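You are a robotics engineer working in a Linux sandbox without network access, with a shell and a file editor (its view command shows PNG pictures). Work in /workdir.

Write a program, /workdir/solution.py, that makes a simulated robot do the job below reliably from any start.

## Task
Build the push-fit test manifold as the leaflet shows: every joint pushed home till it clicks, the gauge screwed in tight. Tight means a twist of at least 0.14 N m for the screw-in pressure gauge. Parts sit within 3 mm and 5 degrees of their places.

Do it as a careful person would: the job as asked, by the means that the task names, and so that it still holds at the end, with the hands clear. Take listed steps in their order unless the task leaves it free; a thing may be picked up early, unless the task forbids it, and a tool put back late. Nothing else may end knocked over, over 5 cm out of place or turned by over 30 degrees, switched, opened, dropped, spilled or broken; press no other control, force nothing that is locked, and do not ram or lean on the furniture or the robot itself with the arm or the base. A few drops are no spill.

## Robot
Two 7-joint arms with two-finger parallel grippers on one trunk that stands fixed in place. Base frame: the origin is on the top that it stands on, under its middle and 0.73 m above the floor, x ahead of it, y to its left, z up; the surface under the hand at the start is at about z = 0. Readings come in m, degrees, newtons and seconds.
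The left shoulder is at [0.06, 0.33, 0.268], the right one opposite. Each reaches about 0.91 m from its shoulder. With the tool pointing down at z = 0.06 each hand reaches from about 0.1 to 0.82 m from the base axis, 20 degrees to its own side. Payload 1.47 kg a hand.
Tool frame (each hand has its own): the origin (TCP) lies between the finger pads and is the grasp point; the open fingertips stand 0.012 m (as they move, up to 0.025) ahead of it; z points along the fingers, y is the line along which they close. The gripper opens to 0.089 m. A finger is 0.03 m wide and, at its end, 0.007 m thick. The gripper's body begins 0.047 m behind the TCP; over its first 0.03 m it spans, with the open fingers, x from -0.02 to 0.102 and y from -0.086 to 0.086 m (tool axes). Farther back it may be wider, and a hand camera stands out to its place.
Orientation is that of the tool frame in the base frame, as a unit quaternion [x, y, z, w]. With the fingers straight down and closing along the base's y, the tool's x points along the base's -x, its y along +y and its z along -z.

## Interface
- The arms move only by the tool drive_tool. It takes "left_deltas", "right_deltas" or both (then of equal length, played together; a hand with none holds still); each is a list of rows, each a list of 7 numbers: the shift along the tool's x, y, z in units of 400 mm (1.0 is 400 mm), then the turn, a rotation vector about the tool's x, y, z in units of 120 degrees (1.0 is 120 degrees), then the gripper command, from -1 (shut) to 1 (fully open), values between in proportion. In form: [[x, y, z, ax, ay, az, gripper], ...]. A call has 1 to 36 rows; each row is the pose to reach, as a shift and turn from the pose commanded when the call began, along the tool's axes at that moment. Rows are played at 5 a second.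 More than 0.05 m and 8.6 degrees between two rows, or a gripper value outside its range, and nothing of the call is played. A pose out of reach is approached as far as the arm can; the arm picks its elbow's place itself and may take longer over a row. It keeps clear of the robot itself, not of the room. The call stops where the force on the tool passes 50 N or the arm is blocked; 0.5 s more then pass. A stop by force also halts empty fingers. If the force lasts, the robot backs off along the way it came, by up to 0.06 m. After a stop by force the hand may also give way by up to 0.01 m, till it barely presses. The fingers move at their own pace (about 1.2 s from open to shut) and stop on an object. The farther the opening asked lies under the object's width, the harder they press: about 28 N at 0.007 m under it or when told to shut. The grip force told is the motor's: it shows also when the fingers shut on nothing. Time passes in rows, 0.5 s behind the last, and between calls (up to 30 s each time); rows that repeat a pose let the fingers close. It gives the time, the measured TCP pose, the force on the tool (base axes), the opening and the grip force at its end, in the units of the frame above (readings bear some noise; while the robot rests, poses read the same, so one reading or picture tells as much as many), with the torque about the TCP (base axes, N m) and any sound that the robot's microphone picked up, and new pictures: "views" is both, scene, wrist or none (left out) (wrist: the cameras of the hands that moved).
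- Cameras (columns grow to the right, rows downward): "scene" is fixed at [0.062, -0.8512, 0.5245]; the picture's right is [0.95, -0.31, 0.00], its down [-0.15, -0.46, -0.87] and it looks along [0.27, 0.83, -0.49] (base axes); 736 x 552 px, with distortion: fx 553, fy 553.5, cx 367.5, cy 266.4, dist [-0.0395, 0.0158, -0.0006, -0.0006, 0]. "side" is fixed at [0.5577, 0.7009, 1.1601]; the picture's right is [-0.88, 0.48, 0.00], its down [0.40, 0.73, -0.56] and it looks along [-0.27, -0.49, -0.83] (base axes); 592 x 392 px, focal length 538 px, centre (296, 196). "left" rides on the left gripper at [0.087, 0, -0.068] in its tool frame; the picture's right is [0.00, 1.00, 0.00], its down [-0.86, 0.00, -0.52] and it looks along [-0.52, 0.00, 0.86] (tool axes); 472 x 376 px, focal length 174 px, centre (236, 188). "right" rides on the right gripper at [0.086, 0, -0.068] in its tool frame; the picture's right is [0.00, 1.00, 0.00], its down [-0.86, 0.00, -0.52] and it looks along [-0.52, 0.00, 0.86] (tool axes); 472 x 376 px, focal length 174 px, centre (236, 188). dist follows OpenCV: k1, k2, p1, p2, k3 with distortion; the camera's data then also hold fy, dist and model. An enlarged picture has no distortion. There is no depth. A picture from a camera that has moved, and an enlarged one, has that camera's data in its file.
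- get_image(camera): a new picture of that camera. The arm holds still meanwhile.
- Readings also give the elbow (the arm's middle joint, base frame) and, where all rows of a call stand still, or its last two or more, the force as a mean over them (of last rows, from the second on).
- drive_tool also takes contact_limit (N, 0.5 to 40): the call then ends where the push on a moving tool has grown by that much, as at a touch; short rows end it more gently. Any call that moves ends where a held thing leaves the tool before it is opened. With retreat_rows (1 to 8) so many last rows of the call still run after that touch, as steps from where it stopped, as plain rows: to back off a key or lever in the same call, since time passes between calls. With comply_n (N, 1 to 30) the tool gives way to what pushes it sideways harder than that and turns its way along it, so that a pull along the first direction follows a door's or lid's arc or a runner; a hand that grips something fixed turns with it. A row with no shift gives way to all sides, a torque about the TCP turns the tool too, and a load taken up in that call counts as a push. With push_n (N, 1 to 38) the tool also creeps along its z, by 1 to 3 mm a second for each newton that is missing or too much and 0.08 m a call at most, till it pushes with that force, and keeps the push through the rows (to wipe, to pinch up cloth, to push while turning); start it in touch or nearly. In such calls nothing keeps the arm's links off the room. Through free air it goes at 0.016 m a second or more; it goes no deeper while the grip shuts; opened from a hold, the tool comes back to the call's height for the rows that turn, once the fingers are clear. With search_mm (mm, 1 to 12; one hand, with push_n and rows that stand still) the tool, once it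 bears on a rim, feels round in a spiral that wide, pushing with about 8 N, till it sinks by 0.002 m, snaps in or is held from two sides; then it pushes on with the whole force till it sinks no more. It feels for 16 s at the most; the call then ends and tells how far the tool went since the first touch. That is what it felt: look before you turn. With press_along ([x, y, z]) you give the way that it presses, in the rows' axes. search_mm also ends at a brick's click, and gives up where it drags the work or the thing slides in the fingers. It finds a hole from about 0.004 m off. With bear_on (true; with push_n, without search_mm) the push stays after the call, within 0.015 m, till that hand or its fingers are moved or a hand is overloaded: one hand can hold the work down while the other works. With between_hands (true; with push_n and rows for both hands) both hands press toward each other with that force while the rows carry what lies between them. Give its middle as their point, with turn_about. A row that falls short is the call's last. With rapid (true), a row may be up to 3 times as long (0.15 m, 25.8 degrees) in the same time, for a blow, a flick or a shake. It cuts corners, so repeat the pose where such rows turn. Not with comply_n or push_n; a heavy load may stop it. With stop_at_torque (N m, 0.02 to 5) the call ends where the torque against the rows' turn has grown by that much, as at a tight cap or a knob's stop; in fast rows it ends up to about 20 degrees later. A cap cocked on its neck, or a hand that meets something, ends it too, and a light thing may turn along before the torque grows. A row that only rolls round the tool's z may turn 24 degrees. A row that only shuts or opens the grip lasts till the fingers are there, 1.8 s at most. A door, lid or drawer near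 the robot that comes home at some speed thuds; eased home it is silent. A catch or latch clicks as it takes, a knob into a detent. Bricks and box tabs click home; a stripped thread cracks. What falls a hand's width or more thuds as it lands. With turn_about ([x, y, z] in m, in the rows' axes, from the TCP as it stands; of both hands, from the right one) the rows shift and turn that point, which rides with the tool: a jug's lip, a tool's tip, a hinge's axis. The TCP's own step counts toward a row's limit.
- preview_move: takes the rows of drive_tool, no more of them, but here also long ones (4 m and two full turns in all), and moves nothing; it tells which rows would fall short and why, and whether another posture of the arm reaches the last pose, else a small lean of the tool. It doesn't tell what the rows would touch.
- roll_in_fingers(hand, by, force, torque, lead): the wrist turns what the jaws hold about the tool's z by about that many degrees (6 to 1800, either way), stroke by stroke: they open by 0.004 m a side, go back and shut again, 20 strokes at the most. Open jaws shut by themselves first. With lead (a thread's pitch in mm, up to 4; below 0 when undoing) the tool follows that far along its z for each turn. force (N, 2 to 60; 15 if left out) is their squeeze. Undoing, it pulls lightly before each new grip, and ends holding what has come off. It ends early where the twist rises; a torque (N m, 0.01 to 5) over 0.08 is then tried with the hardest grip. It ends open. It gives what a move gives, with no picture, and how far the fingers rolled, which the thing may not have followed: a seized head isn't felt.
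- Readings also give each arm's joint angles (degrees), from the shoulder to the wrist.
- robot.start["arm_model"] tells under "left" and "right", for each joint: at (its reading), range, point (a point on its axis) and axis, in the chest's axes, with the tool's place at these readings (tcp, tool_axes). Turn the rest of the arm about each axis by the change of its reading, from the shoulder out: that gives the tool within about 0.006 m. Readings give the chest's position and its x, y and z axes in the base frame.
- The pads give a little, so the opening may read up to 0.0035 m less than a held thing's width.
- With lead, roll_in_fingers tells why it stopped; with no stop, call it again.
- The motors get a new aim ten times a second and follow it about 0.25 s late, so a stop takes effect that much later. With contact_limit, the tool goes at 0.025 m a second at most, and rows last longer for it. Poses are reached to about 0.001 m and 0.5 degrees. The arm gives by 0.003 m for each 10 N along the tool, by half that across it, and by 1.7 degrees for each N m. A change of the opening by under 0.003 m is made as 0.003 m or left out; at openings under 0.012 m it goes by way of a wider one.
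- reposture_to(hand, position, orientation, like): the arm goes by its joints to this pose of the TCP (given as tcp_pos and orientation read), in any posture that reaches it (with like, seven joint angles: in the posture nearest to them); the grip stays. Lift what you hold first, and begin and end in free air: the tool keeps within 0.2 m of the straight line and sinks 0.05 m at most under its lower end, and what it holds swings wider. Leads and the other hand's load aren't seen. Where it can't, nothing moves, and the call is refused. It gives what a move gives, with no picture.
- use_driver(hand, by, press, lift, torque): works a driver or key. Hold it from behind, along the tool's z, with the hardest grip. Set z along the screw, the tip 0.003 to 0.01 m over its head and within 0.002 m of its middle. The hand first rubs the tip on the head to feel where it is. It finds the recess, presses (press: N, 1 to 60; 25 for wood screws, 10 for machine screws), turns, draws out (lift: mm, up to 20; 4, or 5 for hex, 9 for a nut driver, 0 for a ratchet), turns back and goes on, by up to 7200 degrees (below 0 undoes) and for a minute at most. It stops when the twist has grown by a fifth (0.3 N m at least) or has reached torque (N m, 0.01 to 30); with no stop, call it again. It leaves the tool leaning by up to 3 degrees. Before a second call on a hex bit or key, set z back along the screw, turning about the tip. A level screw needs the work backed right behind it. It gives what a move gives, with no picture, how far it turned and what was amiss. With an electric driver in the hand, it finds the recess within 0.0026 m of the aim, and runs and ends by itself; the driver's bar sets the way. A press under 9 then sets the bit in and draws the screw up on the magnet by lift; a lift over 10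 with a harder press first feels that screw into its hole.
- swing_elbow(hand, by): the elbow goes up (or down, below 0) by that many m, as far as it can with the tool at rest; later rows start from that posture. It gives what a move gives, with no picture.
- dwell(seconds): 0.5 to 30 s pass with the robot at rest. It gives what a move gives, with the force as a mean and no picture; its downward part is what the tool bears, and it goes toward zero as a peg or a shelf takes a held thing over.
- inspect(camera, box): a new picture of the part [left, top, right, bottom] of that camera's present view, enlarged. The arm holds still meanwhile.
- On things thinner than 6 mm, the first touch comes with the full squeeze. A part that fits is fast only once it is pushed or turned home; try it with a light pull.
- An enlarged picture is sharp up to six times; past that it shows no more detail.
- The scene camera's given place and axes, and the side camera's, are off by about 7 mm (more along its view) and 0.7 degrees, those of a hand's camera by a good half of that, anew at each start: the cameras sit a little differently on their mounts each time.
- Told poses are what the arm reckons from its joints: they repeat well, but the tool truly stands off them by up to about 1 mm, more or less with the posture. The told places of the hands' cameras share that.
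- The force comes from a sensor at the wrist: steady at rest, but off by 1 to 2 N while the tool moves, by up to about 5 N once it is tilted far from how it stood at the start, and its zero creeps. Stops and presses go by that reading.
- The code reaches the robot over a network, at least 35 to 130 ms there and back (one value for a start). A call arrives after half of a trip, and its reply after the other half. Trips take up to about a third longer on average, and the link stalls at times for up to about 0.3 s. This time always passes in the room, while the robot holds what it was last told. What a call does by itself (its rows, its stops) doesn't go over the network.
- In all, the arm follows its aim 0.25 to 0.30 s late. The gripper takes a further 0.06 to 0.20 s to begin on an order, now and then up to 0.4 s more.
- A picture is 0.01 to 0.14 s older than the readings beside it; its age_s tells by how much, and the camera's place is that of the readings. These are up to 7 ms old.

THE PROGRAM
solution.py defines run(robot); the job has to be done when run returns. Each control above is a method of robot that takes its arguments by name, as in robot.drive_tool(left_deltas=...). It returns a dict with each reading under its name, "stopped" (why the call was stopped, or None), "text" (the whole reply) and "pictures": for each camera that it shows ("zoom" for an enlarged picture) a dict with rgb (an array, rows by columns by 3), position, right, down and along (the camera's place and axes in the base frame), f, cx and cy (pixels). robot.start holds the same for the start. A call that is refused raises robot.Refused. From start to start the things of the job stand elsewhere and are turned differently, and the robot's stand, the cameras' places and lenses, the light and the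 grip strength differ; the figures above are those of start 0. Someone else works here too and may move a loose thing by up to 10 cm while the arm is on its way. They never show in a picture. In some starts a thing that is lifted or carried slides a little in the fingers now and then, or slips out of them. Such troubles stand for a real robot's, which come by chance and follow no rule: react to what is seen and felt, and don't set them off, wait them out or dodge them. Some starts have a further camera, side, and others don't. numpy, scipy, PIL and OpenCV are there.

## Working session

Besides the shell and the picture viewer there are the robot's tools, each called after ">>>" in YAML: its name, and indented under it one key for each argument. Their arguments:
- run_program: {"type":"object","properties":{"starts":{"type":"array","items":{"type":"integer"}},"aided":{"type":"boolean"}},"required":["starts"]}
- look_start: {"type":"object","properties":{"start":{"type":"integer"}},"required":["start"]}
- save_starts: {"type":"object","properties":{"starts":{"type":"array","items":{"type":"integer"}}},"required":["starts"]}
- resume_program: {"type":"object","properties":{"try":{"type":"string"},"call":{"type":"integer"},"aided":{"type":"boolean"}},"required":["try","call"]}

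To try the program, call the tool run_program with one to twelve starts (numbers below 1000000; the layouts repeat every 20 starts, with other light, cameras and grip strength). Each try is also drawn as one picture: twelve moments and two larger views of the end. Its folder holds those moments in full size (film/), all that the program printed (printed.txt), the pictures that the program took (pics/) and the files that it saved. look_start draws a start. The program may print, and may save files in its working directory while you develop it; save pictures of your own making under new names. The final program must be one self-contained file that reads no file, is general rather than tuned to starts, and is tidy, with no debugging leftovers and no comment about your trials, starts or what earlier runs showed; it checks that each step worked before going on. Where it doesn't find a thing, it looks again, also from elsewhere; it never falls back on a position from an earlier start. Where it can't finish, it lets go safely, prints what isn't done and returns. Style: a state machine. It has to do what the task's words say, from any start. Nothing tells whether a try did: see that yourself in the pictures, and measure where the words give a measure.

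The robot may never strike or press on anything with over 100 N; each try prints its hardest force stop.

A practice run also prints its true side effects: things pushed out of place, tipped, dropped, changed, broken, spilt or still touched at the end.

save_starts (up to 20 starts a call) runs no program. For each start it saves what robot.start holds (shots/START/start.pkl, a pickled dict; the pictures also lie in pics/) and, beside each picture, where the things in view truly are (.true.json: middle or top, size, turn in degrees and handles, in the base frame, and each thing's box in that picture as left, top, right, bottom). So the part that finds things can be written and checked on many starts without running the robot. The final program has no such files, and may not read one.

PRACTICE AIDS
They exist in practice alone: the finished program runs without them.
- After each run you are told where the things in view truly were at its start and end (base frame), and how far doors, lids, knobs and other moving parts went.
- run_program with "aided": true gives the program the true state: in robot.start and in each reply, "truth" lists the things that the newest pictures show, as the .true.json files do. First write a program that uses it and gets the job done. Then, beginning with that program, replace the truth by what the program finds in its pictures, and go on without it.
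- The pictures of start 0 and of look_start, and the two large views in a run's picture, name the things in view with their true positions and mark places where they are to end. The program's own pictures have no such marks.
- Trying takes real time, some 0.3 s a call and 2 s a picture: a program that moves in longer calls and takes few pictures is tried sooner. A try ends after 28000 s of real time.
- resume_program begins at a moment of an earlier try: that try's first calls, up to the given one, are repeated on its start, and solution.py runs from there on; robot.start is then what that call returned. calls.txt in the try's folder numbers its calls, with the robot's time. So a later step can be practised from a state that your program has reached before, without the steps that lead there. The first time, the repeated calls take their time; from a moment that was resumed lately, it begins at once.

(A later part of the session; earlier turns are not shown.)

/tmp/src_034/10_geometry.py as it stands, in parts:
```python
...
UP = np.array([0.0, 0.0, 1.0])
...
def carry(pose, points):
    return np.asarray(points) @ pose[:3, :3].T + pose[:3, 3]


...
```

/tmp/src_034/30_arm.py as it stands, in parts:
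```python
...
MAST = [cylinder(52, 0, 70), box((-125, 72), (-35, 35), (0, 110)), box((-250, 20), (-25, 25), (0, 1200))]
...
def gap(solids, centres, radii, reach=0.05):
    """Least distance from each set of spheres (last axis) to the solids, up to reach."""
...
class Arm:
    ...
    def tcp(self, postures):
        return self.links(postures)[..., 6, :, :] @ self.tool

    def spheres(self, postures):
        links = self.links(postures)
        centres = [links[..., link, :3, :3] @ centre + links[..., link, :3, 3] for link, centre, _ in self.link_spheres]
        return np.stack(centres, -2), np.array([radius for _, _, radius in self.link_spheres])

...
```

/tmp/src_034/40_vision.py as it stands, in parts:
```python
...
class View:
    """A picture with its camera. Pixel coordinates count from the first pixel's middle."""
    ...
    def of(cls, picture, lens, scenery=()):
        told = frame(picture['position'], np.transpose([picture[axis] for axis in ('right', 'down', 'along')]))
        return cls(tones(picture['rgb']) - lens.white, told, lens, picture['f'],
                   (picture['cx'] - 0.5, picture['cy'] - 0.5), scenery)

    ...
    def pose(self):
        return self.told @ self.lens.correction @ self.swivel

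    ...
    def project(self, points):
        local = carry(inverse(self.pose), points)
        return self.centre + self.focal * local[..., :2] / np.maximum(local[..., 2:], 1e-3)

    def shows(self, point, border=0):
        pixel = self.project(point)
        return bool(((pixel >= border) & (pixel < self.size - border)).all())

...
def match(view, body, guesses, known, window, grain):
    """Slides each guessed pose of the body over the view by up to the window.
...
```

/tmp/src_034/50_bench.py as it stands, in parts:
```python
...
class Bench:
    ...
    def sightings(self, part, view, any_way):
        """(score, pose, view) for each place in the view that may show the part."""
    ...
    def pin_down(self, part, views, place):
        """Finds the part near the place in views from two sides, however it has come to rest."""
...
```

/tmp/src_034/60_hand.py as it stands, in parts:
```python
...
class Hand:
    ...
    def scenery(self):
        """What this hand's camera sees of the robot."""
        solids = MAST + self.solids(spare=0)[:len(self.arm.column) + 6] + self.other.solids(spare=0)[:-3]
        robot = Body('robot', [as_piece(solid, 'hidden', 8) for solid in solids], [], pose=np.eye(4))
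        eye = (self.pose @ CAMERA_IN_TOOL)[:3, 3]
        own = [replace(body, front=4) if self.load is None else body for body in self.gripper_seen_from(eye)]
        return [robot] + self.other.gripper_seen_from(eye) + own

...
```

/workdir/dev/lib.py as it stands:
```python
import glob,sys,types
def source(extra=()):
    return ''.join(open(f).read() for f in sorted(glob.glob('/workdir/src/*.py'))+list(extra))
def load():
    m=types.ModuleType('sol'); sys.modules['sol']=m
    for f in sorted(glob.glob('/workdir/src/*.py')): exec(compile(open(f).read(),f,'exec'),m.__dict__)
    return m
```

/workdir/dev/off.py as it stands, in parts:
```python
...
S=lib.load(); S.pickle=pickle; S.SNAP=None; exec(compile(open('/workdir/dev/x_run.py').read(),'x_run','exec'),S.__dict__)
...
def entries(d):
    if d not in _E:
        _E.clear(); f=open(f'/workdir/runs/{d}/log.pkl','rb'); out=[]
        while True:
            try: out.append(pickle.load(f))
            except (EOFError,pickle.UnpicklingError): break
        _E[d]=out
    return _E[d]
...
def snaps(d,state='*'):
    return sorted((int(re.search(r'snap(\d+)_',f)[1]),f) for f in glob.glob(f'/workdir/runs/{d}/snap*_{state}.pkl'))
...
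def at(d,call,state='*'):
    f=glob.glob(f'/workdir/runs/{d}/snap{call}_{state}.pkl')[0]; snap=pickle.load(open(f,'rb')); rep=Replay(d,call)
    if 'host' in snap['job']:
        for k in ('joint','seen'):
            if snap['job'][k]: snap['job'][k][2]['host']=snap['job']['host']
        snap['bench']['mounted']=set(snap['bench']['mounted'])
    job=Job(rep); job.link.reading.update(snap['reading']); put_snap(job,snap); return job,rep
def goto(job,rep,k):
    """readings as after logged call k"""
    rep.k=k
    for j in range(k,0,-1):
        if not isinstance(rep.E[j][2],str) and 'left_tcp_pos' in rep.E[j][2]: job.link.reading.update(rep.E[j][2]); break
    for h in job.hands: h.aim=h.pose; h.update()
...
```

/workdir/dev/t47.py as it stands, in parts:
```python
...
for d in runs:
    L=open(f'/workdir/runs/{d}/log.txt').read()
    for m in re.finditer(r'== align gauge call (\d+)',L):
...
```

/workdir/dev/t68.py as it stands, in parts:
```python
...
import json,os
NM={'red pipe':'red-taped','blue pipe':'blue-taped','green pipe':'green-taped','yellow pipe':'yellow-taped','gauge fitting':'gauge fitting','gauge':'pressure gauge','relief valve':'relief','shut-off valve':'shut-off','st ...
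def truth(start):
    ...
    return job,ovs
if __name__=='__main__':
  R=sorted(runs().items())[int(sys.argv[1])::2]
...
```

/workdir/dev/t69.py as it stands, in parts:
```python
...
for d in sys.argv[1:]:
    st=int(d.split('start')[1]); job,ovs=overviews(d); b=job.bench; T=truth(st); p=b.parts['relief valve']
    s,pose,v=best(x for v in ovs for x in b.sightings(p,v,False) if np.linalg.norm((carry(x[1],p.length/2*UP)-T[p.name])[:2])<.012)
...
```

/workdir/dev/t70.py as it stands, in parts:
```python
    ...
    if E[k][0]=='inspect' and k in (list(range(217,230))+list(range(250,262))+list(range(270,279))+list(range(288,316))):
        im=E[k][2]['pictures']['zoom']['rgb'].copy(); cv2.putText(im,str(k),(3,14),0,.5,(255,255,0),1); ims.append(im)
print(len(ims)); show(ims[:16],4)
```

View /workdir/view/a.png

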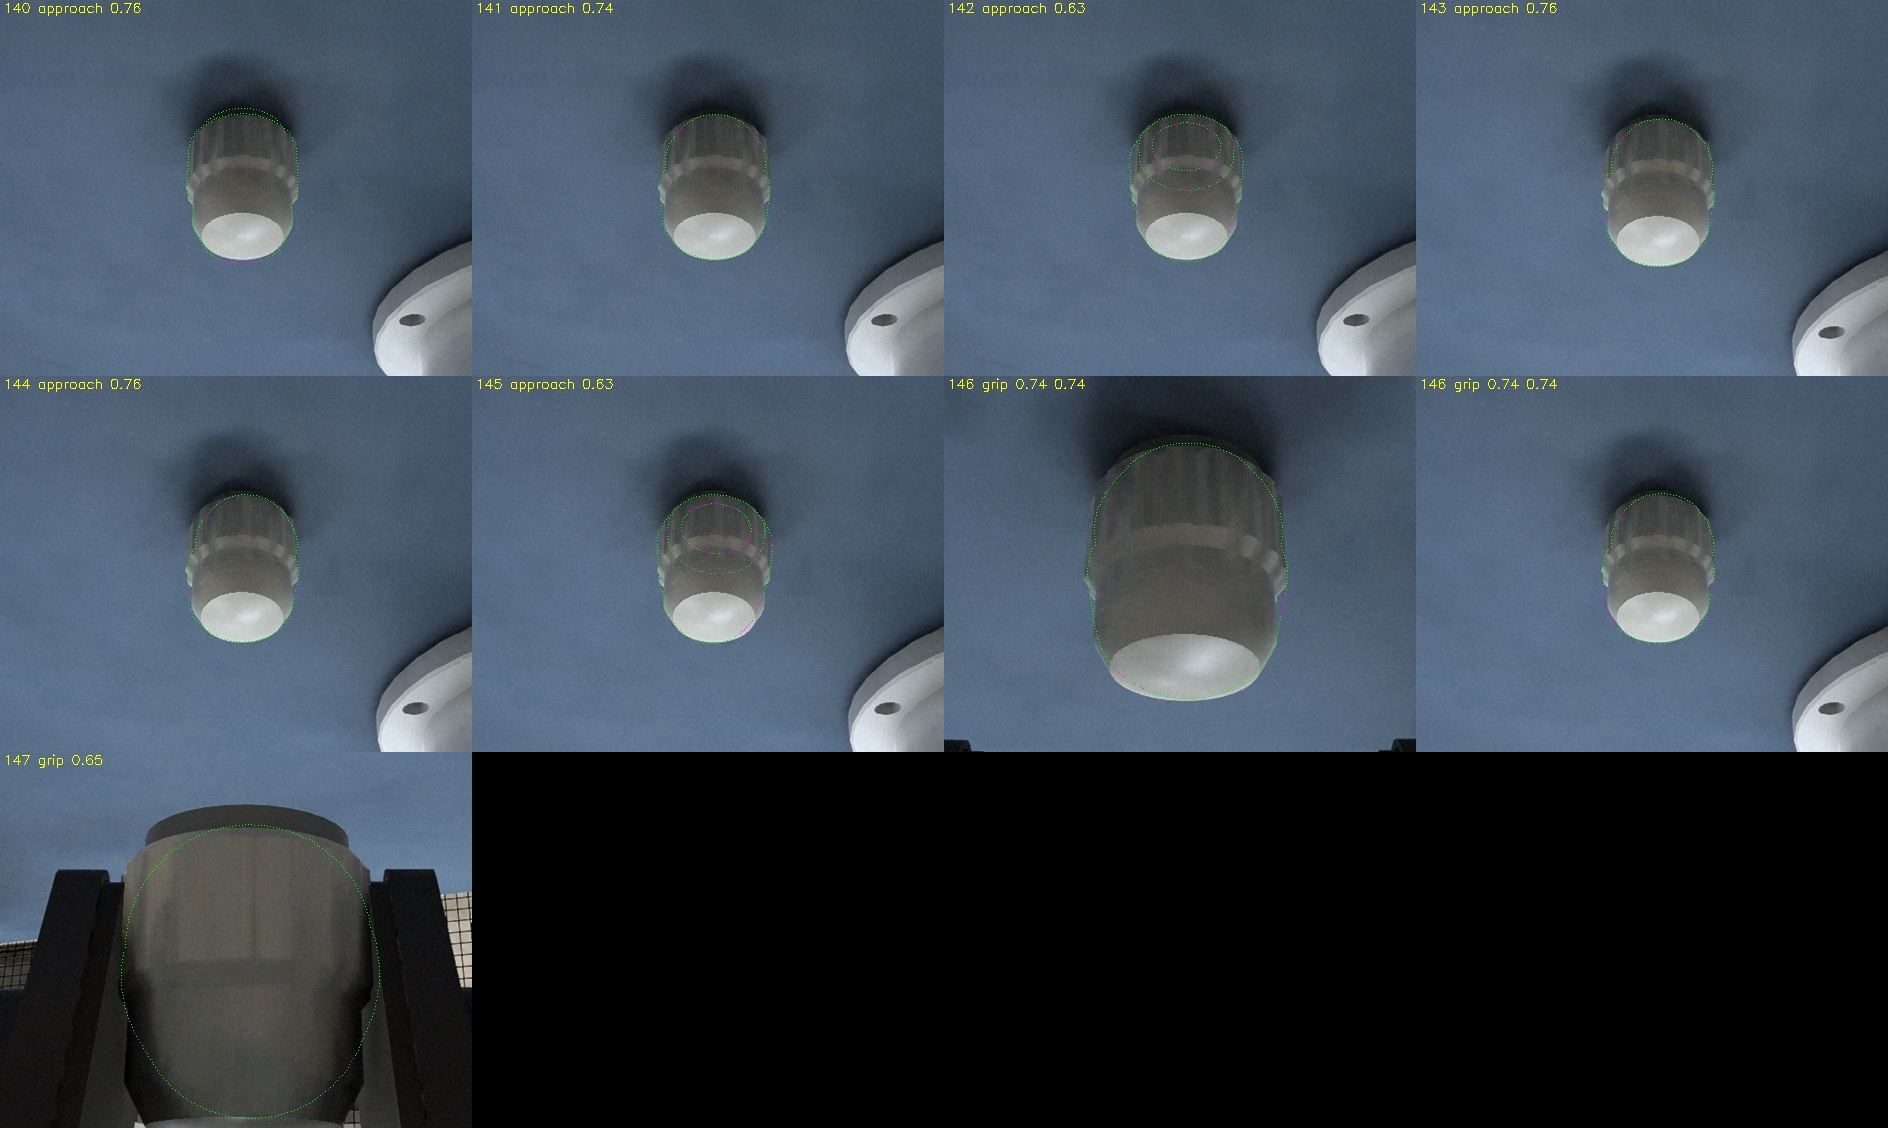

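```bash
cd /workdir; sed -n '844,866p' runs/034_start182/log.txt | sed 's/  */ /g; s/\[ /[/g; s/ \]/]/g' | cut -c1-330; grep -c REFUSED runs/03[24]*/log.txt; grep -h -i "refused" runs/03[124]*/log.txt | sed 's/[0-9.]\+/N/g' | cut -c1-220 | sort | uniq -c | sort -rn | head; cat src/30_arm.py
```

```text
== carry yellow pipe call 516
517 repos r 0 t 952.6 [433.9 -203. 743.3] F [-0.3 1.2 0.1] T [-0.09 -0.02 -0.14] w 0.0144 28.0 [-20 -19 26 62 7 88 -80] 
reposture_to REFUSED it found no way there; nothing moved
reposture_to REFUSED it found no way there; nothing moved
reposture_to REFUSED it found no way there; nothing moved
reposture_to REFUSED it found no way there; nothing moved
reposture_to REFUSED it found no way there; nothing moved
reposture_to REFUSED it found no way there; nothing moved
reposture_to REFUSED it found no way there; nothing moved
reposture_to REFUSED it found no way there; nothing moved
reposture_to REFUSED it found no way there; nothing moved
!! setback no way to get a hand there
== recover yellow pipe call 526
527 drive l 1 t 955.0 [220.1 519.7 429.9] F [0.1 0.3 -0.6] T [-0.05 0.03 -0.01] w 0.0624 0.0 
 in_tool [30.6 0.3 45.1] [-0.874 -0. -0.485]
 fit 124 yellow pipe support 0.68 moved [0. -0.1 -1.1] [-0.8 0.1 -0.7] at [465.6 -169. 715.] lean 74.4
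== carry yellow pipe call 528
!! setback no way to get a hand there
== recover yellow pipe call 528
 in_tool [30.5 0.4 45.2] [-0.871 -0. -0.491]
 fit 125 yellow pipe support 0.68 moved [0.1 -0.1 -0.1] [-0.3 0. -0.3] at [465.8 -169.1 714.9] lean 74.2
== set_down yellow pipe call 529
530 repos r 0 t 960.8 [524.2 -364.5 123.1] F [0.1 0.1 0.1] T [-0.02 0.01 -0.01] w 0.0144 28.3 [-14 22 -1 107 22 74 -145] 
runs/032_start154/log.txt:1
runs/032_start161/log.txt:0
runs/032_start164/log.txt:1
runs/032_start165/log.txt:0
runs/032_start168/log.txt:1
runs/032_start170/log.txt:1
runs/032_start171/log.txt:0
runs/032_start175/log.txt:0
runs/034_start180/log.txt:0
runs/034_start182/log.txt:9
runs/034_start186/log.txt:1
runs/034_start192/log.txt:0
runs/034_start194/log.txt:3
runs/034_start196/log.txt:1
runs/034_start197/log.txt:2
runs/034_start198/log.txt:8
     29 reposture_to REFUSED it found no way there; nothing moved


# ---------------------------------------------------------------------------
# The arms: kinematics (batched over postures, in radians) and keeping clear
# ---------------------------------------------------------------------------

FULL_OPENING = 0.0888
SELF_GAP = 0.018    # the robot will not come nearer to itself than this
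CAMERA_IN_TOOL = frame((0.0865, 0, -0.067), np.transpose([(0, 1, 0), (-0.856, 0, -0.517), (-0.517, 0, 0.856)]))
WRIST_IN_TOOL = np.array([0, 0, -0.25, 1])
# Postures to start a search from. The elbow goes out to the side only for places close to the arm's own column.
ELBOW_UP = np.radians([(-swivel, -10, swivel, 120, roll, 70, 0) for swivel in (0, -50, 50) for roll in (0, 110, -110)])
ELBOW_OUT = np.radians([(-side * (88 + 14 * sense), sense * raised, side * 88, 155, -side * sense * 60, 90, 0)
                        for side in (-1, 1) for sense in (-1, 1) for raised in (50, 78)])
MAST = [cylinder(52, 0, 70), box((-125, 72), (-35, 35), (0, 110)), box((-250, 20), (-25, 25), (0, 1200))]


def fingertip(opening):
    """How far the fingertips stand ahead of the TCP: the fingers swing on 55 mm links."""
    return np.sqrt(0.055 ** 2 - (opening / 2 - 0.0089) ** 2) - 0.030


def gripper_spheres(opening):
    """Rows of (x, y, z, radius) in the tool frame; all but the pads bear a safety margin."""
    half, tip = opening / 2 / MM, fingertip(opening) / MM
    joint = np.array([half + 11, tip - 43])
    knuckle = np.array([60 + 0.45 * half, -42 - 0.5 * half])
    finger = [(x, half + 3.5, tip - back, 3.5) for x in (-11.5, -4, 4, 11.5) for back in (3.5, 11, 22, 33)]
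    finger += [(x, half + 7.5, tip - back, 6.5) for x in (-3, 3) for back in (16.5, 27, 38)]
    finger += [(x, half + 12.5, tip - back, 2) for x in (-7.5, 0, 7.5) for back in (10.5, 18)]
    finger += [(0, *(joint + share * (knuckle - joint)), 11) for share in (0, 0.33, 0.66, 0.9)]
    finger += [(0, 30, -65, 26), (0, 26, -100, 33), (0, 15, -140, 44)]
    rest = [(0, 0, -65, 26), (0, 0, -180, 52), (-43, 0, -103, 29), (93.5, 0, -82, 27), (70, 0, -103, 13),
            (52, 0, -117, 13)]
    return np.vstack([finger, np.multiply(finger, (1, -1, 1, 1)), rest]) * MM


def load_spheres(part, in_tool):
    """Spheres that cover a held part."""
    spheres = []
    for solid in part.solids:
        radius = solid.half[0] * (1 if solid.round else 1.4)
        span = max(solid.half[2] - 0.5 * radius, 0)
        heights = np.linspace(-span, span, 2 + int(2 * span / radius))
        spheres.append(np.c_[carry(in_tool @ solid.pose, np.outer(heights, UP)), np.full(len(heights), radius)])
    return np.vstack(spheres)


def place_spheres(poses, spheres):
    return spheres[:, :3] @ np.swapaxes(poses[..., :3, :3], -1, -2) + poses[..., None, :3, 3]


def gap(solids, centres, radii, reach=0.05):
    """Least distance from each set of spheres (last axis) to the solids, up to reach."""
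    flat = np.ascontiguousarray(centres.reshape(-1, 3).T, np.float32)
    sizes = np.broadcast_to(np.float32(radii), centres.shape[:-1]).ravel()
    least, lowest = np.full(len(sizes), reach, np.float32), flat[2] - sizes
    for solid in solids:
        half = solid.half[[0, 0, 2]] if solid.round else solid.half
        near = np.flatnonzero(lowest < np.float32(solid.pose[2, 3] + np.abs(solid.pose[2, :3]) @ half + solid.bulge + reach))
        back = np.float32(inverse(solid.pose))
        local = np.abs(back[:3, :3] @ flat.take(near, 1) + back[:3, 3:])
        if solid.round:
            local[0] = np.sqrt(local[0] ** 2 + local[1] ** 2)
        beyond = local - np.float32(solid.half[:, None])
        distance = np.sqrt((np.maximum(beyond, 0) ** 2).sum(0)) + np.minimum(beyond.max(0), 0)
        least[near] = np.minimum(least[near], distance - sizes[near] - np.float32(solid.bulge))
    return least.reshape(centres.shape[:-1]).min(-1).astype(float)


class Arm:
    def __init__(self, start, side):
        model = start['arm_model'][side]
        chest = frame(start['chest position'], np.transpose(start['chest axes']))
        self.model_posture = np.radians(model['at'])
        self.low, self.high = np.radians(model['range']).T
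        self.points = carry(chest, model['point'])
        self.axes = unit(np.array(model['axis']) @ chest[:3, :3].T)
        self.cross = np.cross(np.eye(3), self.axes[:, None])
        self.tool = chest @ frame(model['tcp'], Rotation.from_matrix(np.transpose(model['tool_axes'])).as_matrix())
        self.shoulder, upper, elbow, wrist = self.points[[1, 2, 3, 5]]
        along, forearm = unit(upper - self.shoulder), self.axes[4] * np.sign((wrist - elbow) @ self.axes[4])
        offset = elbow - wrist - forearm * ((elbow - wrist) @ forearm)
        outward = np.sign(self.shoulder[1]) * self.axes     # the links swing out to one side to meet their joints
        self.link_spheres = (       # (link, centre, radius)
            [(1, self.shoulder + up * along - out * outward[1], 0.057) for out, up in ((0.068, 0), (0.066, 0.06), (0.04, 0.12))]
            + [(2, self.shoulder + share * (upper - self.shoulder), 0.066) for share in (0.55, 0.75)]
            + [(2, elbow, 0.095)]
            + [(3, wrist - back * forearm + share * offset + out * outward[3], 0.072)
               for back, share, out in ((0.315, 0.8, 0.06), (0.245, 0.4, 0.04), (0.18, 0.1, 0.012))]
            + [(4, wrist - back * forearm + out * outward[5], 0.062)
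               for back, out in ((0.115, 0.022), (0.06, 0.046), (0, 0.056), (0, -0.012))]
            + [(6, carry(self.tool, [0, 0, -back]), 0.056) for back in (0.22, 0.265)])
        foot = shift(*self.shoulder[:2])
        self.column = [cylinder(64, 0, 12, foot), cylinder(52, 0, 200, foot), cylinder(58, 200, 320, foot),
                       box((-100, 0), (-35, 35), (0, 70), foot)]
        self.berth = [replace(solid, bulge=SELF_GAP) for solid in self.column[1:]] + self.column[:1]

    def links(self, postures):
        """How each link stands displaced from the model's posture: (..., 7, 4, 4)."""
        angles = (postures - self.model_posture)[..., None, None]
        rotations = np.eye(3) + np.sin(angles) * self.cross + (1 - np.cos(angles)) * (self.cross @ self.cross)
        links = np.zeros(postures.shape + (4, 4))
        links[..., :3, :3] = rotations
        links[..., :3, 3] = self.points - (rotations @ self.points[..., None])[..., 0]
        links[..., 3, 3] = 1
        for joint in range(1, 7):
            links[..., joint, :, :] = links[..., joint - 1, :, :] @ links[..., joint, :, :]
        return links

    def tcp(self, postures):
        return self.links(postures)[..., 6, :, :] @ self.tool

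    def spheres(self, postures):
        links = self.links(postures)
        centres = [links[..., link, :3, :3] @ centre + links[..., link, :3, 3] for link, centre, _ in self.link_spheres]
        return np.stack(centres, -2), np.array([radius for _, _, radius in self.link_spheres])

    def solve(self, goals, postures, rounds=8, free=np.ones(7)):
        """Least joint motion toward the goals, as the robot itself follows rows. Also: which arrived."""
        for _ in range(rounds):
            links = self.links(postures)
            tcp = links[:, 6] @ self.tool
            axes = (links[..., :3, :3] @ self.axes[..., None])[..., 0]
            points = (links[..., :3, :3] @ self.points[..., None])[..., 0] + links[..., :3, 3]
            jacobian = np.concatenate([np.cross(axes, tcp[:, None, :3, 3] - points), 0.3 * axes], -1) * free[:, None]
            twist = Rotation.from_matrix(goals[..., :3, :3] @ np.swapaxes(tcp[:, :3, :3], 1, 2)).as_rotvec()
            error = np.c_[goals[..., :3, 3] - tcp[:, :3, 3], 0.3 * twist]
            normal = np.swapaxes(jacobian, 1, 2) @ jacobian + 1e-4 * np.eye(6)
            step = (jacobian @ np.linalg.solve(normal, error[..., None]))[..., 0]
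            postures = postures + step / np.maximum(1, np.abs(step).max(1, keepdims=True) / 0.6)
        return postures, np.linalg.norm(error, axis=1) < 0.001

    def postures_for(self, goals):
        """Different postures that reach each goal, with the goal's index for each."""
        postures, index = self.solve_from(ELBOW_UP, 2, goals, np.arange(len(goals)))
        close = np.linalg.norm((goals @ WRIST_IN_TOOL)[:, :3] - self.shoulder, axis=1) < 0.36
        close[index] = False
        if close.any():
            more = self.solve_from(ELBOW_OUT, 1, goals, np.flatnonzero(close))
            postures, index = np.vstack([postures, more[0]]), np.r_[index, more[1]]
        return postures, index

    def solve_from(self, variants, kept_joint, goals, chosen):
        """Solves for the chosen goals from each of the variants, keeping one of its joints as it is."""
        index, seeds = np.repeat(chosen, len(variants)), np.tile(variants, (len(chosen), 1))
        wrists = (goals @ WRIST_IN_TOOL)[index, :3] - self.shoulder
        seeds[:, 0] += np.arctan2(wrists[:, 1], wrists[:, 0]) * np.sign(self.axes[0, 2])
        apart = np.swapaxes(self.tcp(seeds), 1, 2)[:, :3, :3] @ goals[index, :3, :3]
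        handedness = np.sign(self.axes[6] @ self.tool[:3, 2])
        seeds[:, 6] = handedness * np.arctan2(apart[:, 1, 0] - apart[:, 0, 1], apart[:, 0, 0] + apart[:, 1, 1])
        postures, arrived = self.solve(goals[index], seeds, 18, np.arange(7) != kept_joint)
        postures = np.radians(wrapped(np.degrees(postures)))
        keep = np.flatnonzero(arrived & self.comfortable(postures))
        _, first = np.unique(np.c_[index[keep], np.round(postures[keep] / 0.1)], axis=0, return_index=True)
        return postures[keep[first]], index[keep[first]]

    def comfortable(self, postures):
        """Away from the joints' stops, and neither elbow nor wrist stretched or folded."""
        degrees = np.degrees(postures)
        inside = ((postures > self.low + 0.12) & (postures < self.high - 0.12)).all(-1)
        return (inside & (np.abs(degrees[..., 0]) < 140) & (degrees[..., 3] > 25) & (degrees[..., 3] < 165)
                & (degrees[..., 5] > 12) & (degrees[..., 5] < 145))

    def strain(self, postures):
        """How awkward a posture is: 0 for an easy one, about 1 for a poor one."""
        degrees = np.degrees(postures)
        to_stop = np.degrees(np.minimum(postures - self.low, self.high - postures)).min(-1)
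        return (np.abs(degrees[..., 2]) / 300 + np.maximum(0, 25 - to_stop) / 40
                + np.maximum(0, 40 - degrees[..., 5]) / 60 + np.maximum(0, degrees[..., 5] - 115) / 50
                + np.maximum(0, degrees[..., 3] - 145) / 40 + np.maximum(0, 50 - degrees[..., 3]) / 40)

    def clearance(self, postures, solids, hand_spheres):
        """Least gap of the arm and its hand to the solids and to the arm's own column and upper arm."""
        centres, radii = self.spheres(postures)
        hand, sizes = place_spheres(self.tcp(postures), hand_spheres), hand_spheres[:, 3]
        bulky = sizes > 0.02
        own = np.linalg.norm(hand[..., bulky, None, :] - centres[..., None, :9, :], axis=-1)
        own += np.where(np.arange(9) < 3, -SELF_GAP, 0.02)
        return np.minimum.reduce([gap(solids, centres, radii), gap(solids + self.berth, hand, sizes),
                                  gap(self.berth, centres[..., 8:, :], radii[8:]),
                                  (own - sizes[bulky, None] - radii[:9]).min((-1, -2))])

    def route(self, start, end, solids, hand_spheres, random, direct=True):
        """Postures to pass on a clear way from start to end (the last is end), or None."""
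        for margin, rounds in ((0.025, 150), (0.012, 500)):
            way = Wayfinder(self, np.array([start, end]), solids, hand_spheres, margin).find(random, rounds, direct)
            if way is not None:
                return way
        return None


class Wayfinder:
    """Joins two postures by legs that are straight in the joints, growing a tree of them from either end.
    The legs keep the margin; near an end they keep what room there is at that end."""

    def __init__(self, arm, ends, solids, hand_spheres, margin):
        self.arm, self.ends, self.solids, self.hand_spheres, self.margin = arm, ends, solids, hand_spheres, margin
        self.places, self.room = arm.tcp(ends)[:, :3, 3], arm.clearance(ends, solids, hand_spheres)

    def is_clear(self, postures):
        away = np.linalg.norm(self.arm.tcp(postures)[:, None, :3, 3] - self.places, axis=-1)
        needed = np.minimum(self.margin, (self.room + 0.12 * away).min(1)) - 0.001
        return self.arm.clearance(postures, self.solids, self.hand_spheres) >= needed

    def glides(self, start, end):
        """Whether the leg is clear, and tame enough for reposture_to."""
        way = np.linspace(start, end, 3 + int(np.abs(end - start).max() / 0.04))
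        places = self.arm.tcp(way)[:, :3, 3]
        chord = places[-1] - places[0]
        share = np.clip((places - places[0]) @ chord / max(chord @ chord, 1e-9), 0, 1)
        return bool(np.linalg.norm(places - places[0] - np.outer(share, chord), axis=1).max() < 0.17
                    and places[:, 2].min() > places[[0, -1], 2].min() - 0.04 and self.is_clear(way).all())

    def sprouts(self, root, aim, random):
        """Clear postures near the root, those with room and on the way to the aim first."""
        pose = self.arm.tcp(root)
        drawn = [shift(z=up) @ pose @ shift(z=-back) for up, back in random.random((3, 2)) ** 2 * 0.16]
        postures = np.vstack([self.arm.solve(np.array(drawn), np.tile(root, (3, 1)), 4)[0],
                              root + random.random((16, 1)) ** 2 * (aim - root)
                              + random.normal(0, random.choice((0.08, 0.2, 0.45)), (16, 7))])
        postures = postures[self.arm.comfortable(postures)]
        room = self.arm.clearance(postures, self.solids, self.hand_spheres) if len(postures) else np.zeros(0)
        return postures[np.argsort(np.linalg.norm(postures - aim, axis=1) * random.random() - 40 * room)]

    def find(self, random, rounds, direct):
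        if direct and self.glides(*self.ends):
            return [self.ends[1]]
        trees = [[[end]] for end in self.ends]      # each entry is a way from the tree's end
        for count in range(rounds):
            tree, other = trees[count % 2], trees[1 - count % 2]
            branch = tree[int(len(tree) * random.random() ** 0.6)]
            for posture in self.sprouts(branch[-1], other[random.integers(len(other))][-1], random)[:3]:
                if self.glides(branch[-1], posture):
                    tree.append(branch + [posture])
                    nearest = min(other, key=lambda way: np.linalg.norm(way[-1] - posture))
                    if self.glides(posture, nearest[-1]):
                        way = tree[-1] + nearest[::-1]
                        return self.shortened(way[::-1] if count % 2 else way, direct)
                    break
        return None

    def shortened(self, way, direct):
        legs, here = [], 0
        while here < len(way) - 1:
            last = len(way) - 1 - (here == 0 and not direct)
            here = next((there for there in range(last, here + 1, -1) if self.glides(way[here], way[there])), here + 1)
            legs.append(way[here])
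        return legs
```

```bash
cd /workdir/dev; cat > t72.py <<'EOF'
from off import *
for d in ['034_start182','034_start198','034_start194','034_start197','034_start186','034_start196','032_start164','032_start168','032_start170']:
    E=entries(d); last=None; print(d)
    arms={s:Arm(E[0][2],s) for s in('left','right')}
    for k,(n,kw,r) in enumerate(E):
        if isinstance(r,str):
            s=kw['hand']; a=arms[s]; q0=np.array(last[s+'_joint angles']); q1=np.array(kw['like'])
            way=np.radians(np.linspace(q0,q1,30)); P=a.tcp(way)[:,:3,3]; ch=P[-1]-P[0]; sh=np.clip((P-P[0])@ch/(ch@ch),0,1)
            o='left' if s=='right' else 'right'; oc,orr=arms[o].spheres(np.radians(last[o+'_joint angles']))
            c,rr=a.spheres(way); dm=(np.linalg.norm(c[:,:,None]-oc,axis=-1)-rr[:,None]-orr).min()
            print('  ',k,s[0],q0.round(),q1.round(),P[0].round(2),P[-1].round(2),'dev %.2f sink %.3f other %.3f mast %.3f'%(np.linalg.norm(P-P[0]-np.outer(sh,ch),axis=1).max(),P[[0,-1],2].min()-P[:,2].min(),dm,gap(MAST,c,rr,.3).min()))
        elif 'left_joint angles' in r: last=r
EOF
python t72.py | sed 's/  */ /g; s/\. / /g'
```

```text
034_start182
 518 r [-20 -19 26 62 7 88 -80.] [ 38 26 -0 93 47 103 46.] [ 0.43 -0.2 0.74] [0.29 0.09 0.24] dev 0.11 sink 0.000 other 0.336 mast 0.170
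 519 r [-20 -19 26 62 7 88 -80.] [17 36 56 55 61 65 53.] [ 0.43 -0.2 0.74] [0.34 0.27 0.66] dev 0.07 sink 0.000 other 0.329 mast 0.171
 520 r [-20 -19 26 62 7 88 -80.] [ 24 -1 -22 74 19 92 50.] [ 0.43 -0.2 0.74] [ 0.54 -0.23 0.53] dev 0.03 sink 0.000 other 0.366 mast 0.171
 521 r [-20 -19 26 62 7 88 -80.] [-1 36 52 95 27 91 60.] [ 0.43 -0.2 0.74] [0.29 0.09 0.24] dev 0.14 sink 0.000 other 0.336 mast 0.171
 522 r [-20 -19 26 62 7 88 -80.] [ 1 20 53 84 28 86 53.] [ 0.43 -0.2 0.74] [0.33 0.14 0.39] dev 0.10 sink 0.000 other 0.351 mast 0.171
 523 r [-20 -19 26 62 7 88 -80.] [-13 -21 45 84 36 143 -0.] [ 0.43 -0.2 0.74] [ 0.13 -0.07 0.51] dev 0.07 sink 0.000 other 0.280 mast 0.121
 524 r [-20 -19 26 62 7 88 -80.] [ 76 37 -51 91 64 120 36.] [ 0.43 -0.2 0.74] [0.29 0.09 0.24] dev 0.12 sink 0.000 other 0.255 mast 0.081
 525 r [-20 -19 26 62 7 88 -80.] [ 46 27 -13 73 47 110 -2.] [ 0.43 -0.2 0.74] [0.35 0.11 0.33] dev 0.08 sink 0.000 other 0.328 mast 0.158
 526 r [-20 -19 26 62 7 88 -80.] [ 33 18 -12 69 69 109 -5.] [ 0.43 -0.2 0.74] [0.41 0.08 0.53] dev 0.05 sink 0.000 other 0.366 mast 0.171
034_start198
 285 r [ 12 74 -92 141 37 104 119.] [ 31 -52 -15 142 -0 81 56.] [ 0.07 -0.51 0.11] [ 0.3 -0.25 0.33] dev 0.11 sink 0.024 other 0.397 mast 0.180
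 286 r [ 12 74 -92 141 37 104 119.] [ 15 -35 -75 141 12 101 76.] [ 0.07 -0.51 0.11] [ 0.22 -0.42 0.23] dev 0.04 sink 0.001 other 0.399 mast 0.183
 287 r [ 12 74 -92 141 37 104 119.] [ 26 -33 -60 105 17 103 42.] [ 0.07 -0.51 0.11] [ 0.34 -0.49 0.43] dev 0.12 sink 0.002 other 0.398 mast 0.181
 288 r [ 12 74 -92 141 37 104 119.] [ 84 -22 -76 131 -1 94 45.] [ 0.07 -0.51 0.11] [ 0.31 -0.27 0.2 ] dev 0.05 sink 0.000 other 0.377 mast 0.172
 289 r [ 12 74 -92 141 37 104 119.] [ 66 -19 -54 120 3 109 46.] [ 0.07 -0.51 0.11] [ 0.3 -0.26 0.29] dev 0.08 sink 0.001 other 0.391 mast 0.174
 290 r [ 12 74 -92 141 37 104 119.] [ 36 -17 -53 122 30 93 72.] [ 0.07 -0.51 0.11] [ 0.4 -0.3 0.31] dev 0.11 sink 0.018 other 0.396 mast 0.178
 292 r [ 22 34 -81 130 10 104 123.] [-30 -19 48 140 22 97 6.] [ 0.16 -0.51 0.17] [ 0.23 -0.2 0.18] dev 0.06 sink 0.036 other 0.335 mast 0.145
 293 r [ 22 34 -81 130 10 104 123.] [-21 12 4 136 42 131 16.] [ 0.16 -0.51 0.17] [ 0.25 -0.22 0.29] dev 0.07 sink 0.018 other 0.400 mast 0.179
034_start194
 121 r [ 39 40 52 44 -41 66 63.] [ -2 -19 10 132 -12 61 -108.] [0.42 0.32 0.5 ] [ 0.46 -0.32 0.27] dev 0.10 sink 0.000 other 0.184 mast 0.132
 122 r [ 39 40 52 44 -41 66 63.] [-27 -14 24 109 -17 104 -73.] [0.42 0.32 0.5 ] [ 0.38 -0.42 0.36] dev 0.16 sink 0.000 other 0.184 mast 0.132
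 123 r [ 39 40 52 44 -41 66 63.] [ 24 -23 -19 120 -24 88 -79.] [0.42 0.32 0.5 ] [ 0.41 -0.4 0.35] dev 0.13 sink 0.000 other 0.183 mast 0.132
034_start197
 52 l [ 72 60 -2 43 1 78 148.] [ 20 16 24 46 -36 90 47.] [ 0.29 -0.34 0.12] [0.59 0.09 0.62] dev 0.10 sink 0.000 other 0.059 mast 0.038
 53 l [ 72 60 -2 43 1 78 148.] [ 35 0 -18 42 -4 88 13.] [ 0.29 -0.34 0.12] [0.51 0.21 0.76] dev 0.16 sink 0.000 other 0.059 mast 0.038
034_start186
 412 l [ 19 -59 1 135 12 110 146.] [ 20 -87 -0 145 13 106 145.] [0.17 0.23 0.37] [0.13 0.24 0.37] dev 0.00 sink 0.000 other 0.098 mast 0.185
034_start196
 622 r [-43 -30 0 109 -7 112 150.] [ 50 -73 8 95 17 121 -6.] [ 0.22 -0.52 0.43] [-0.04 -0.26 0.59] dev 0.16 sink 0.000 other 0.333 mast 0.141
032_start164
 173 l [-43 -29 0 109 -7 112 150.] [ 47 -63 23 104 -18 91 130.] [0.22 0.52 0.43] [0.1 0.15 0.65] dev 0.14 sink 0.000 other 0.241 mast 0.097
032_start168
 387 r [-43 -30 0 109 -7 112 150.] [ 20 18 4 120 -44 71 140.] [ 0.22 -0.52 0.43] [ 0.5 -0.29 0.11] dev 0.10 sink 0.000 other 0.336 mast 0.142
032_start170
 59 l [ 64 52 -2 58 9 63 133.] [-12 -5 36 62 -6 92 37.] [ 0.37 -0.32 0.13] [0.49 0.15 0.64] dev 0.12 sink 0.000 other 0.134 mast 0.078
```

```bash
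cd /workdir/dev; cat > t73.py <<'EOF'
from off import *
def cases(d):
    n=0
    for l in open(f'/workdir/runs/{d}/log.txt'):
        m=re.match(r'(\d+) ',l)
        if m: n=int(m[1])
        m=re.match(r'\s+pin_down (.*?) \[(.*?)\] (True|False)(?: \[(.*?)\])?',l)
        if m: yield n,m[1],np.array(m[2].split(),float)/1000,m[3]=='True',m[4] and np.array(m[4].split(),float)/1000
def views_of(d,n,place):
    E=entries(d); s,f=[x for x in snaps(d,'search') if x[0]<=n][-1]; job,rep=at(d,s,'search'); k=n+1
    assert E[k][0]=='inspect'
    def view(k):
        goto(job,rep,k-1); h=job.hands[E[k][1]['camera']=='left']; return View.of(E[k][2]['pictures']['zoom'],h.lens,h.scenery())
    second=view(k); c=[]
    for j in range(k-1,max(s,k-40),-1):
        if E[j][0]=='inspect':
            v=view(j)
            if v.shows(place,60) and np.linalg.norm(v.pose[:3,3]-second.pose[:3,3])>.08: c.append((np.linalg.norm(v.project(place)-v.size/2)+.1*(k-j),v))
    return job,[min(c,key=lambda x:x[0])[1],second]
last=[None]
best0=S.best
def spy(e):
    e=list(e); r=best0(e)
    if len(r)==4: last[0]=r
    return r
S.best=spy
if __name__=='__main__':
  for d in sys.argv[1:]:
    seen=set()
    for n,name,place,ok,mid in cases(d):
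        if not ok or 'pipe' in name or (name,tuple(place.round(2))) in seen: continue
        seen.add((name,tuple(place.round(2))))
        try: job,vs=views_of(d,n,mid)
        except Exception as e: print(d,n,'skip',repr(e)); continue
        b=job.bench; b.parts[name].pose=None; row=[]
        for o in('gauge','shut-off valve','relief valve','gauge fitting','stop end'):
            p=b.parts[o]; keep=p.pose,p.sunk; p.pose=None
            ss=[s for s,q,_ in b.sightings(p,vs[0],True) if np.linalg.norm(carry(q,p.length/2*UP)[:2]-mid[:2])<.04]
            r=b.pin_down(p,vs,mid); row.append(('*' if o==name else '')+'%s lead %.2f rat %.2f sup %.2f %s'%(o[:8],max(ss+[-9]),last[0][0],last[0][1],'YES' if r else 'no')); p.pose,p.sunk=keep if o!=name else (None,0)
        print(d,name,'|',' | '.join(row),flush=True)
EOF
(timeout 570 python t73.py 026_start80 026_start83 026_start95 026_start92 028_start132 > /tmp/a.txt 2>&1 &); timeout 570 python t73.py 028_start125 032_start168 034_start192 034_start197 034_start182 > /tmp/b.txt 2>&1; sleep 20; cat /tmp/a.txt /tmp/b.txt
```

```text
026_start80 stop end | gauge lead -9.00 rat -0.08 sup 0.11 no | shut-off lead -0.41 rat -0.13 sup 0.09 no | relief v lead -0.15 rat 0.12 sup 0.32 no | gauge fi lead -0.36 rat 0.14 sup 0.32 no | *stop end lead 0.02 rat 0.87 sup 0.63 YES
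026_start83 relief valve | gauge lead -0.36 rat -0.07 sup 0.27 no | shut-off lead -9.00 rat 0.00 sup 0.30 no | *relief v lead 0.39 rat 1.28 sup 0.77 YES | gauge fi lead -0.06 rat 0.43 sup 0.43 no | stop end lead 0.49 rat 0.87 sup 0.54 YES
026_start83 shut-off valve | gauge lead -0.19 rat 0.08 sup 0.32 no | *shut-off lead 0.41 rat 1.14 sup 0.71 YES | relief v lead -0.29 rat -0.09 sup 0.27 no | gauge fi lead 0.14 rat 0.65 sup 0.61 YES | stop end lead 0.39 rat 0.79 sup 0.61 YES
026_start83 gauge fitting | gauge lead -0.18 rat 0.29 sup 0.29 no | shut-off lead -0.13 rat 0.17 sup 0.29 no | relief v lead -0.21 rat 0.26 sup 0.26 no | *gauge fi lead 0.22 rat 0.82 sup 0.73 YES | stop end lead 0.20 rat 0.45 sup 0.45 no
026_start95 gauge fitting | gauge lead -0.34 rat 0.09 sup 0.29 no | shut-off lead -0.40 rat 0.06 sup 0.33 no | relief v lead -0.29 rat 0.07 sup 0.44 no | *gauge fi lead 0.17 rat 0.94 sup 0.73 YES | stop end lead 0.21 rat 0.74 sup 0.49 YES
026_start95 relief valve | gauge lead -0.27 rat -0.09 sup 0.23 no | shut-off lead -0.41 rat -0.10 sup 0.38 no | *relief v lead 0.11 rat 1.08 sup 0.71 YES | gauge fi lead -0.18 rat 0.34 sup 0.52 no | stop end lead 0.08 rat 0.66 sup 0.59 YES
026_start92 gauge | *gauge lead 0.38 rat 1.08 sup 0.63 YES | shut-off lead -0.17 rat 0.06 sup 0.37 no | relief v lead -9.00 rat -0.46 sup 0.27 no | gauge fi lead 0.04 rat 0.42 sup 0.41 no | stop end lead 0.28 rat 0.67 sup 0.50 YES
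026_start92 shut-off valve | gauge lead -0.17 rat 0.16 sup 0.31 no | *shut-off lead 0.50 rat 1.12 sup 0.68 YES | relief v lead -0.31 rat -0.11 sup 0.28 no | gauge fi lead 0.23 rat 0.73 sup 0.62 YES | stop end lead 0.38 rat 0.72 sup 0.57 YES
028_start132 shut-off valve | gauge lead -0.26 rat 0.06 sup 0.30 no | *shut-off lead 0.36 rat 1.12 sup 0.67 YES | relief v lead -0.36 rat -0.17 sup 0.26 no | gauge fi lead 0.13 rat 0.66 sup 0.60 YES | stop end lead 0.40 rat 0.82 sup 0.58 YES
028_start132 shut-off valve | gauge lead -0.25 rat 0.04 sup 0.26 no | *shut-off lead 0.36 rat 1.23 sup 0.72 YES | relief v lead -0.52 rat -0.31 sup 0.39 no | gauge fi lead 0.17 rat 0.70 sup 0.56 YES | stop end lead 0.13 rat 0.86 sup 0.58 YES
028_start125 gauge fitting | gauge lead -0.22 rat 0.23 sup 0.31 no | shut-off lead -0.22 rat 0.40 sup 0.47 no | relief v lead -0.30 rat 0.20 sup 0.47 no | *gauge fi lead 0.48 rat 1.31 sup 0.80 YES | stop end lead 0.46 rat 0.88 sup 0.58 YES
028_start125 gauge | *gauge lead 0.18 rat 1.05 sup 0.68 YES | shut-off lead -0.39 rat -0.14 sup 0.43 no | relief v lead -9.00 rat -0.16 sup 0.27 no | gauge fi lead -0.05 rat 0.25 sup 0.42 no | stop end lead -0.04 rat 0.43 sup 0.47 no
028_start125 gauge | *gauge lead 0.25 rat 1.05 sup 0.69 YES | shut-off lead -0.32 rat -0.04 sup 0.31 no | relief v lead -0.63 rat -0.32 sup 0.26 no | gauge fi lead 0.07 rat 0.16 sup 0.35 no | stop end lead 0.11 rat 0.15 sup 0.32 no
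028_start125 shut-off valve | gauge lead 0.03 rat 0.14 sup 0.30 no | *shut-off lead 0.49 rat 1.17 sup 0.70 YES | relief v lead -0.43 rat -0.13 sup 0.32 no | gauge fi lead 0.28 rat 0.66 sup 0.59 YES | stop end lead 0.43 rat 0.49 sup 0.41 no
032_start168 shut-off valve | gauge lead -0.24 rat 0.21 sup 0.28 no | *shut-off lead 0.48 rat 1.22 sup 0.75 YES | relief v lead -0.47 rat -0.15 sup 0.21 no | gauge fi lead 0.39 rat 0.80 sup 0.63 YES | stop end lead 0.29 rat 0.78 sup 0.62 YES
032_start168 gauge fitting | gauge lead -0.19 rat 0.21 sup 0.27 no | shut-off lead -0.30 rat 0.50 sup 0.44 no | relief v lead -0.29 rat 0.21 sup 0.45 no | *gauge fi lead 0.56 rat 1.34 sup 0.77 YES | stop end lead 0.41 rat 0.91 sup 0.52 YES
032_start168 gauge fitting | gauge lead -0.18 rat 0.23 sup 0.33 no | shut-off lead -0.04 rat 0.29 sup 0.37 no | relief v lead -0.20 rat 0.14 sup 0.46 no | *gauge fi lead 0.47 rat 1.27 sup 0.77 YES | stop end lead 0.49 rat 0.91 sup 0.59 YES
034_start192 stop end | gauge lead -0.50 rat 0.21 sup 0.39 no | shut-off lead -0.39 rat -0.05 sup 0.32 no | relief v lead -0.24 rat 0.33 sup 0.46 no | gauge fi lead -0.30 rat 0.20 sup 0.41 no | *stop end lead 0.11 rat 0.70 sup 0.62 YES
034_start197 shut-off valve | gauge lead -0.22 rat -0.15 sup 0.00 no | *shut-off lead 0.45 rat 1.33 sup 0.76 YES | relief v lead -0.41 rat -0.17 sup 0.27 no | gauge fi lead 0.23 rat 0.77 sup 0.60 YES | stop end lead 0.32 rat 0.73 sup 0.49 YES
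034_start182 gauge | *gauge lead 0.43 rat 0.71 sup 0.56 YES | shut-off lead -9.00 rat -0.16 sup 0.25 no | relief v lead -9.00 rat -0.30 sup 0.21 no | gauge fi lead -9.00 rat -0.35 sup 0.23 no | stop end lead -9.00 rat -0.24 sup 0.26 no
```

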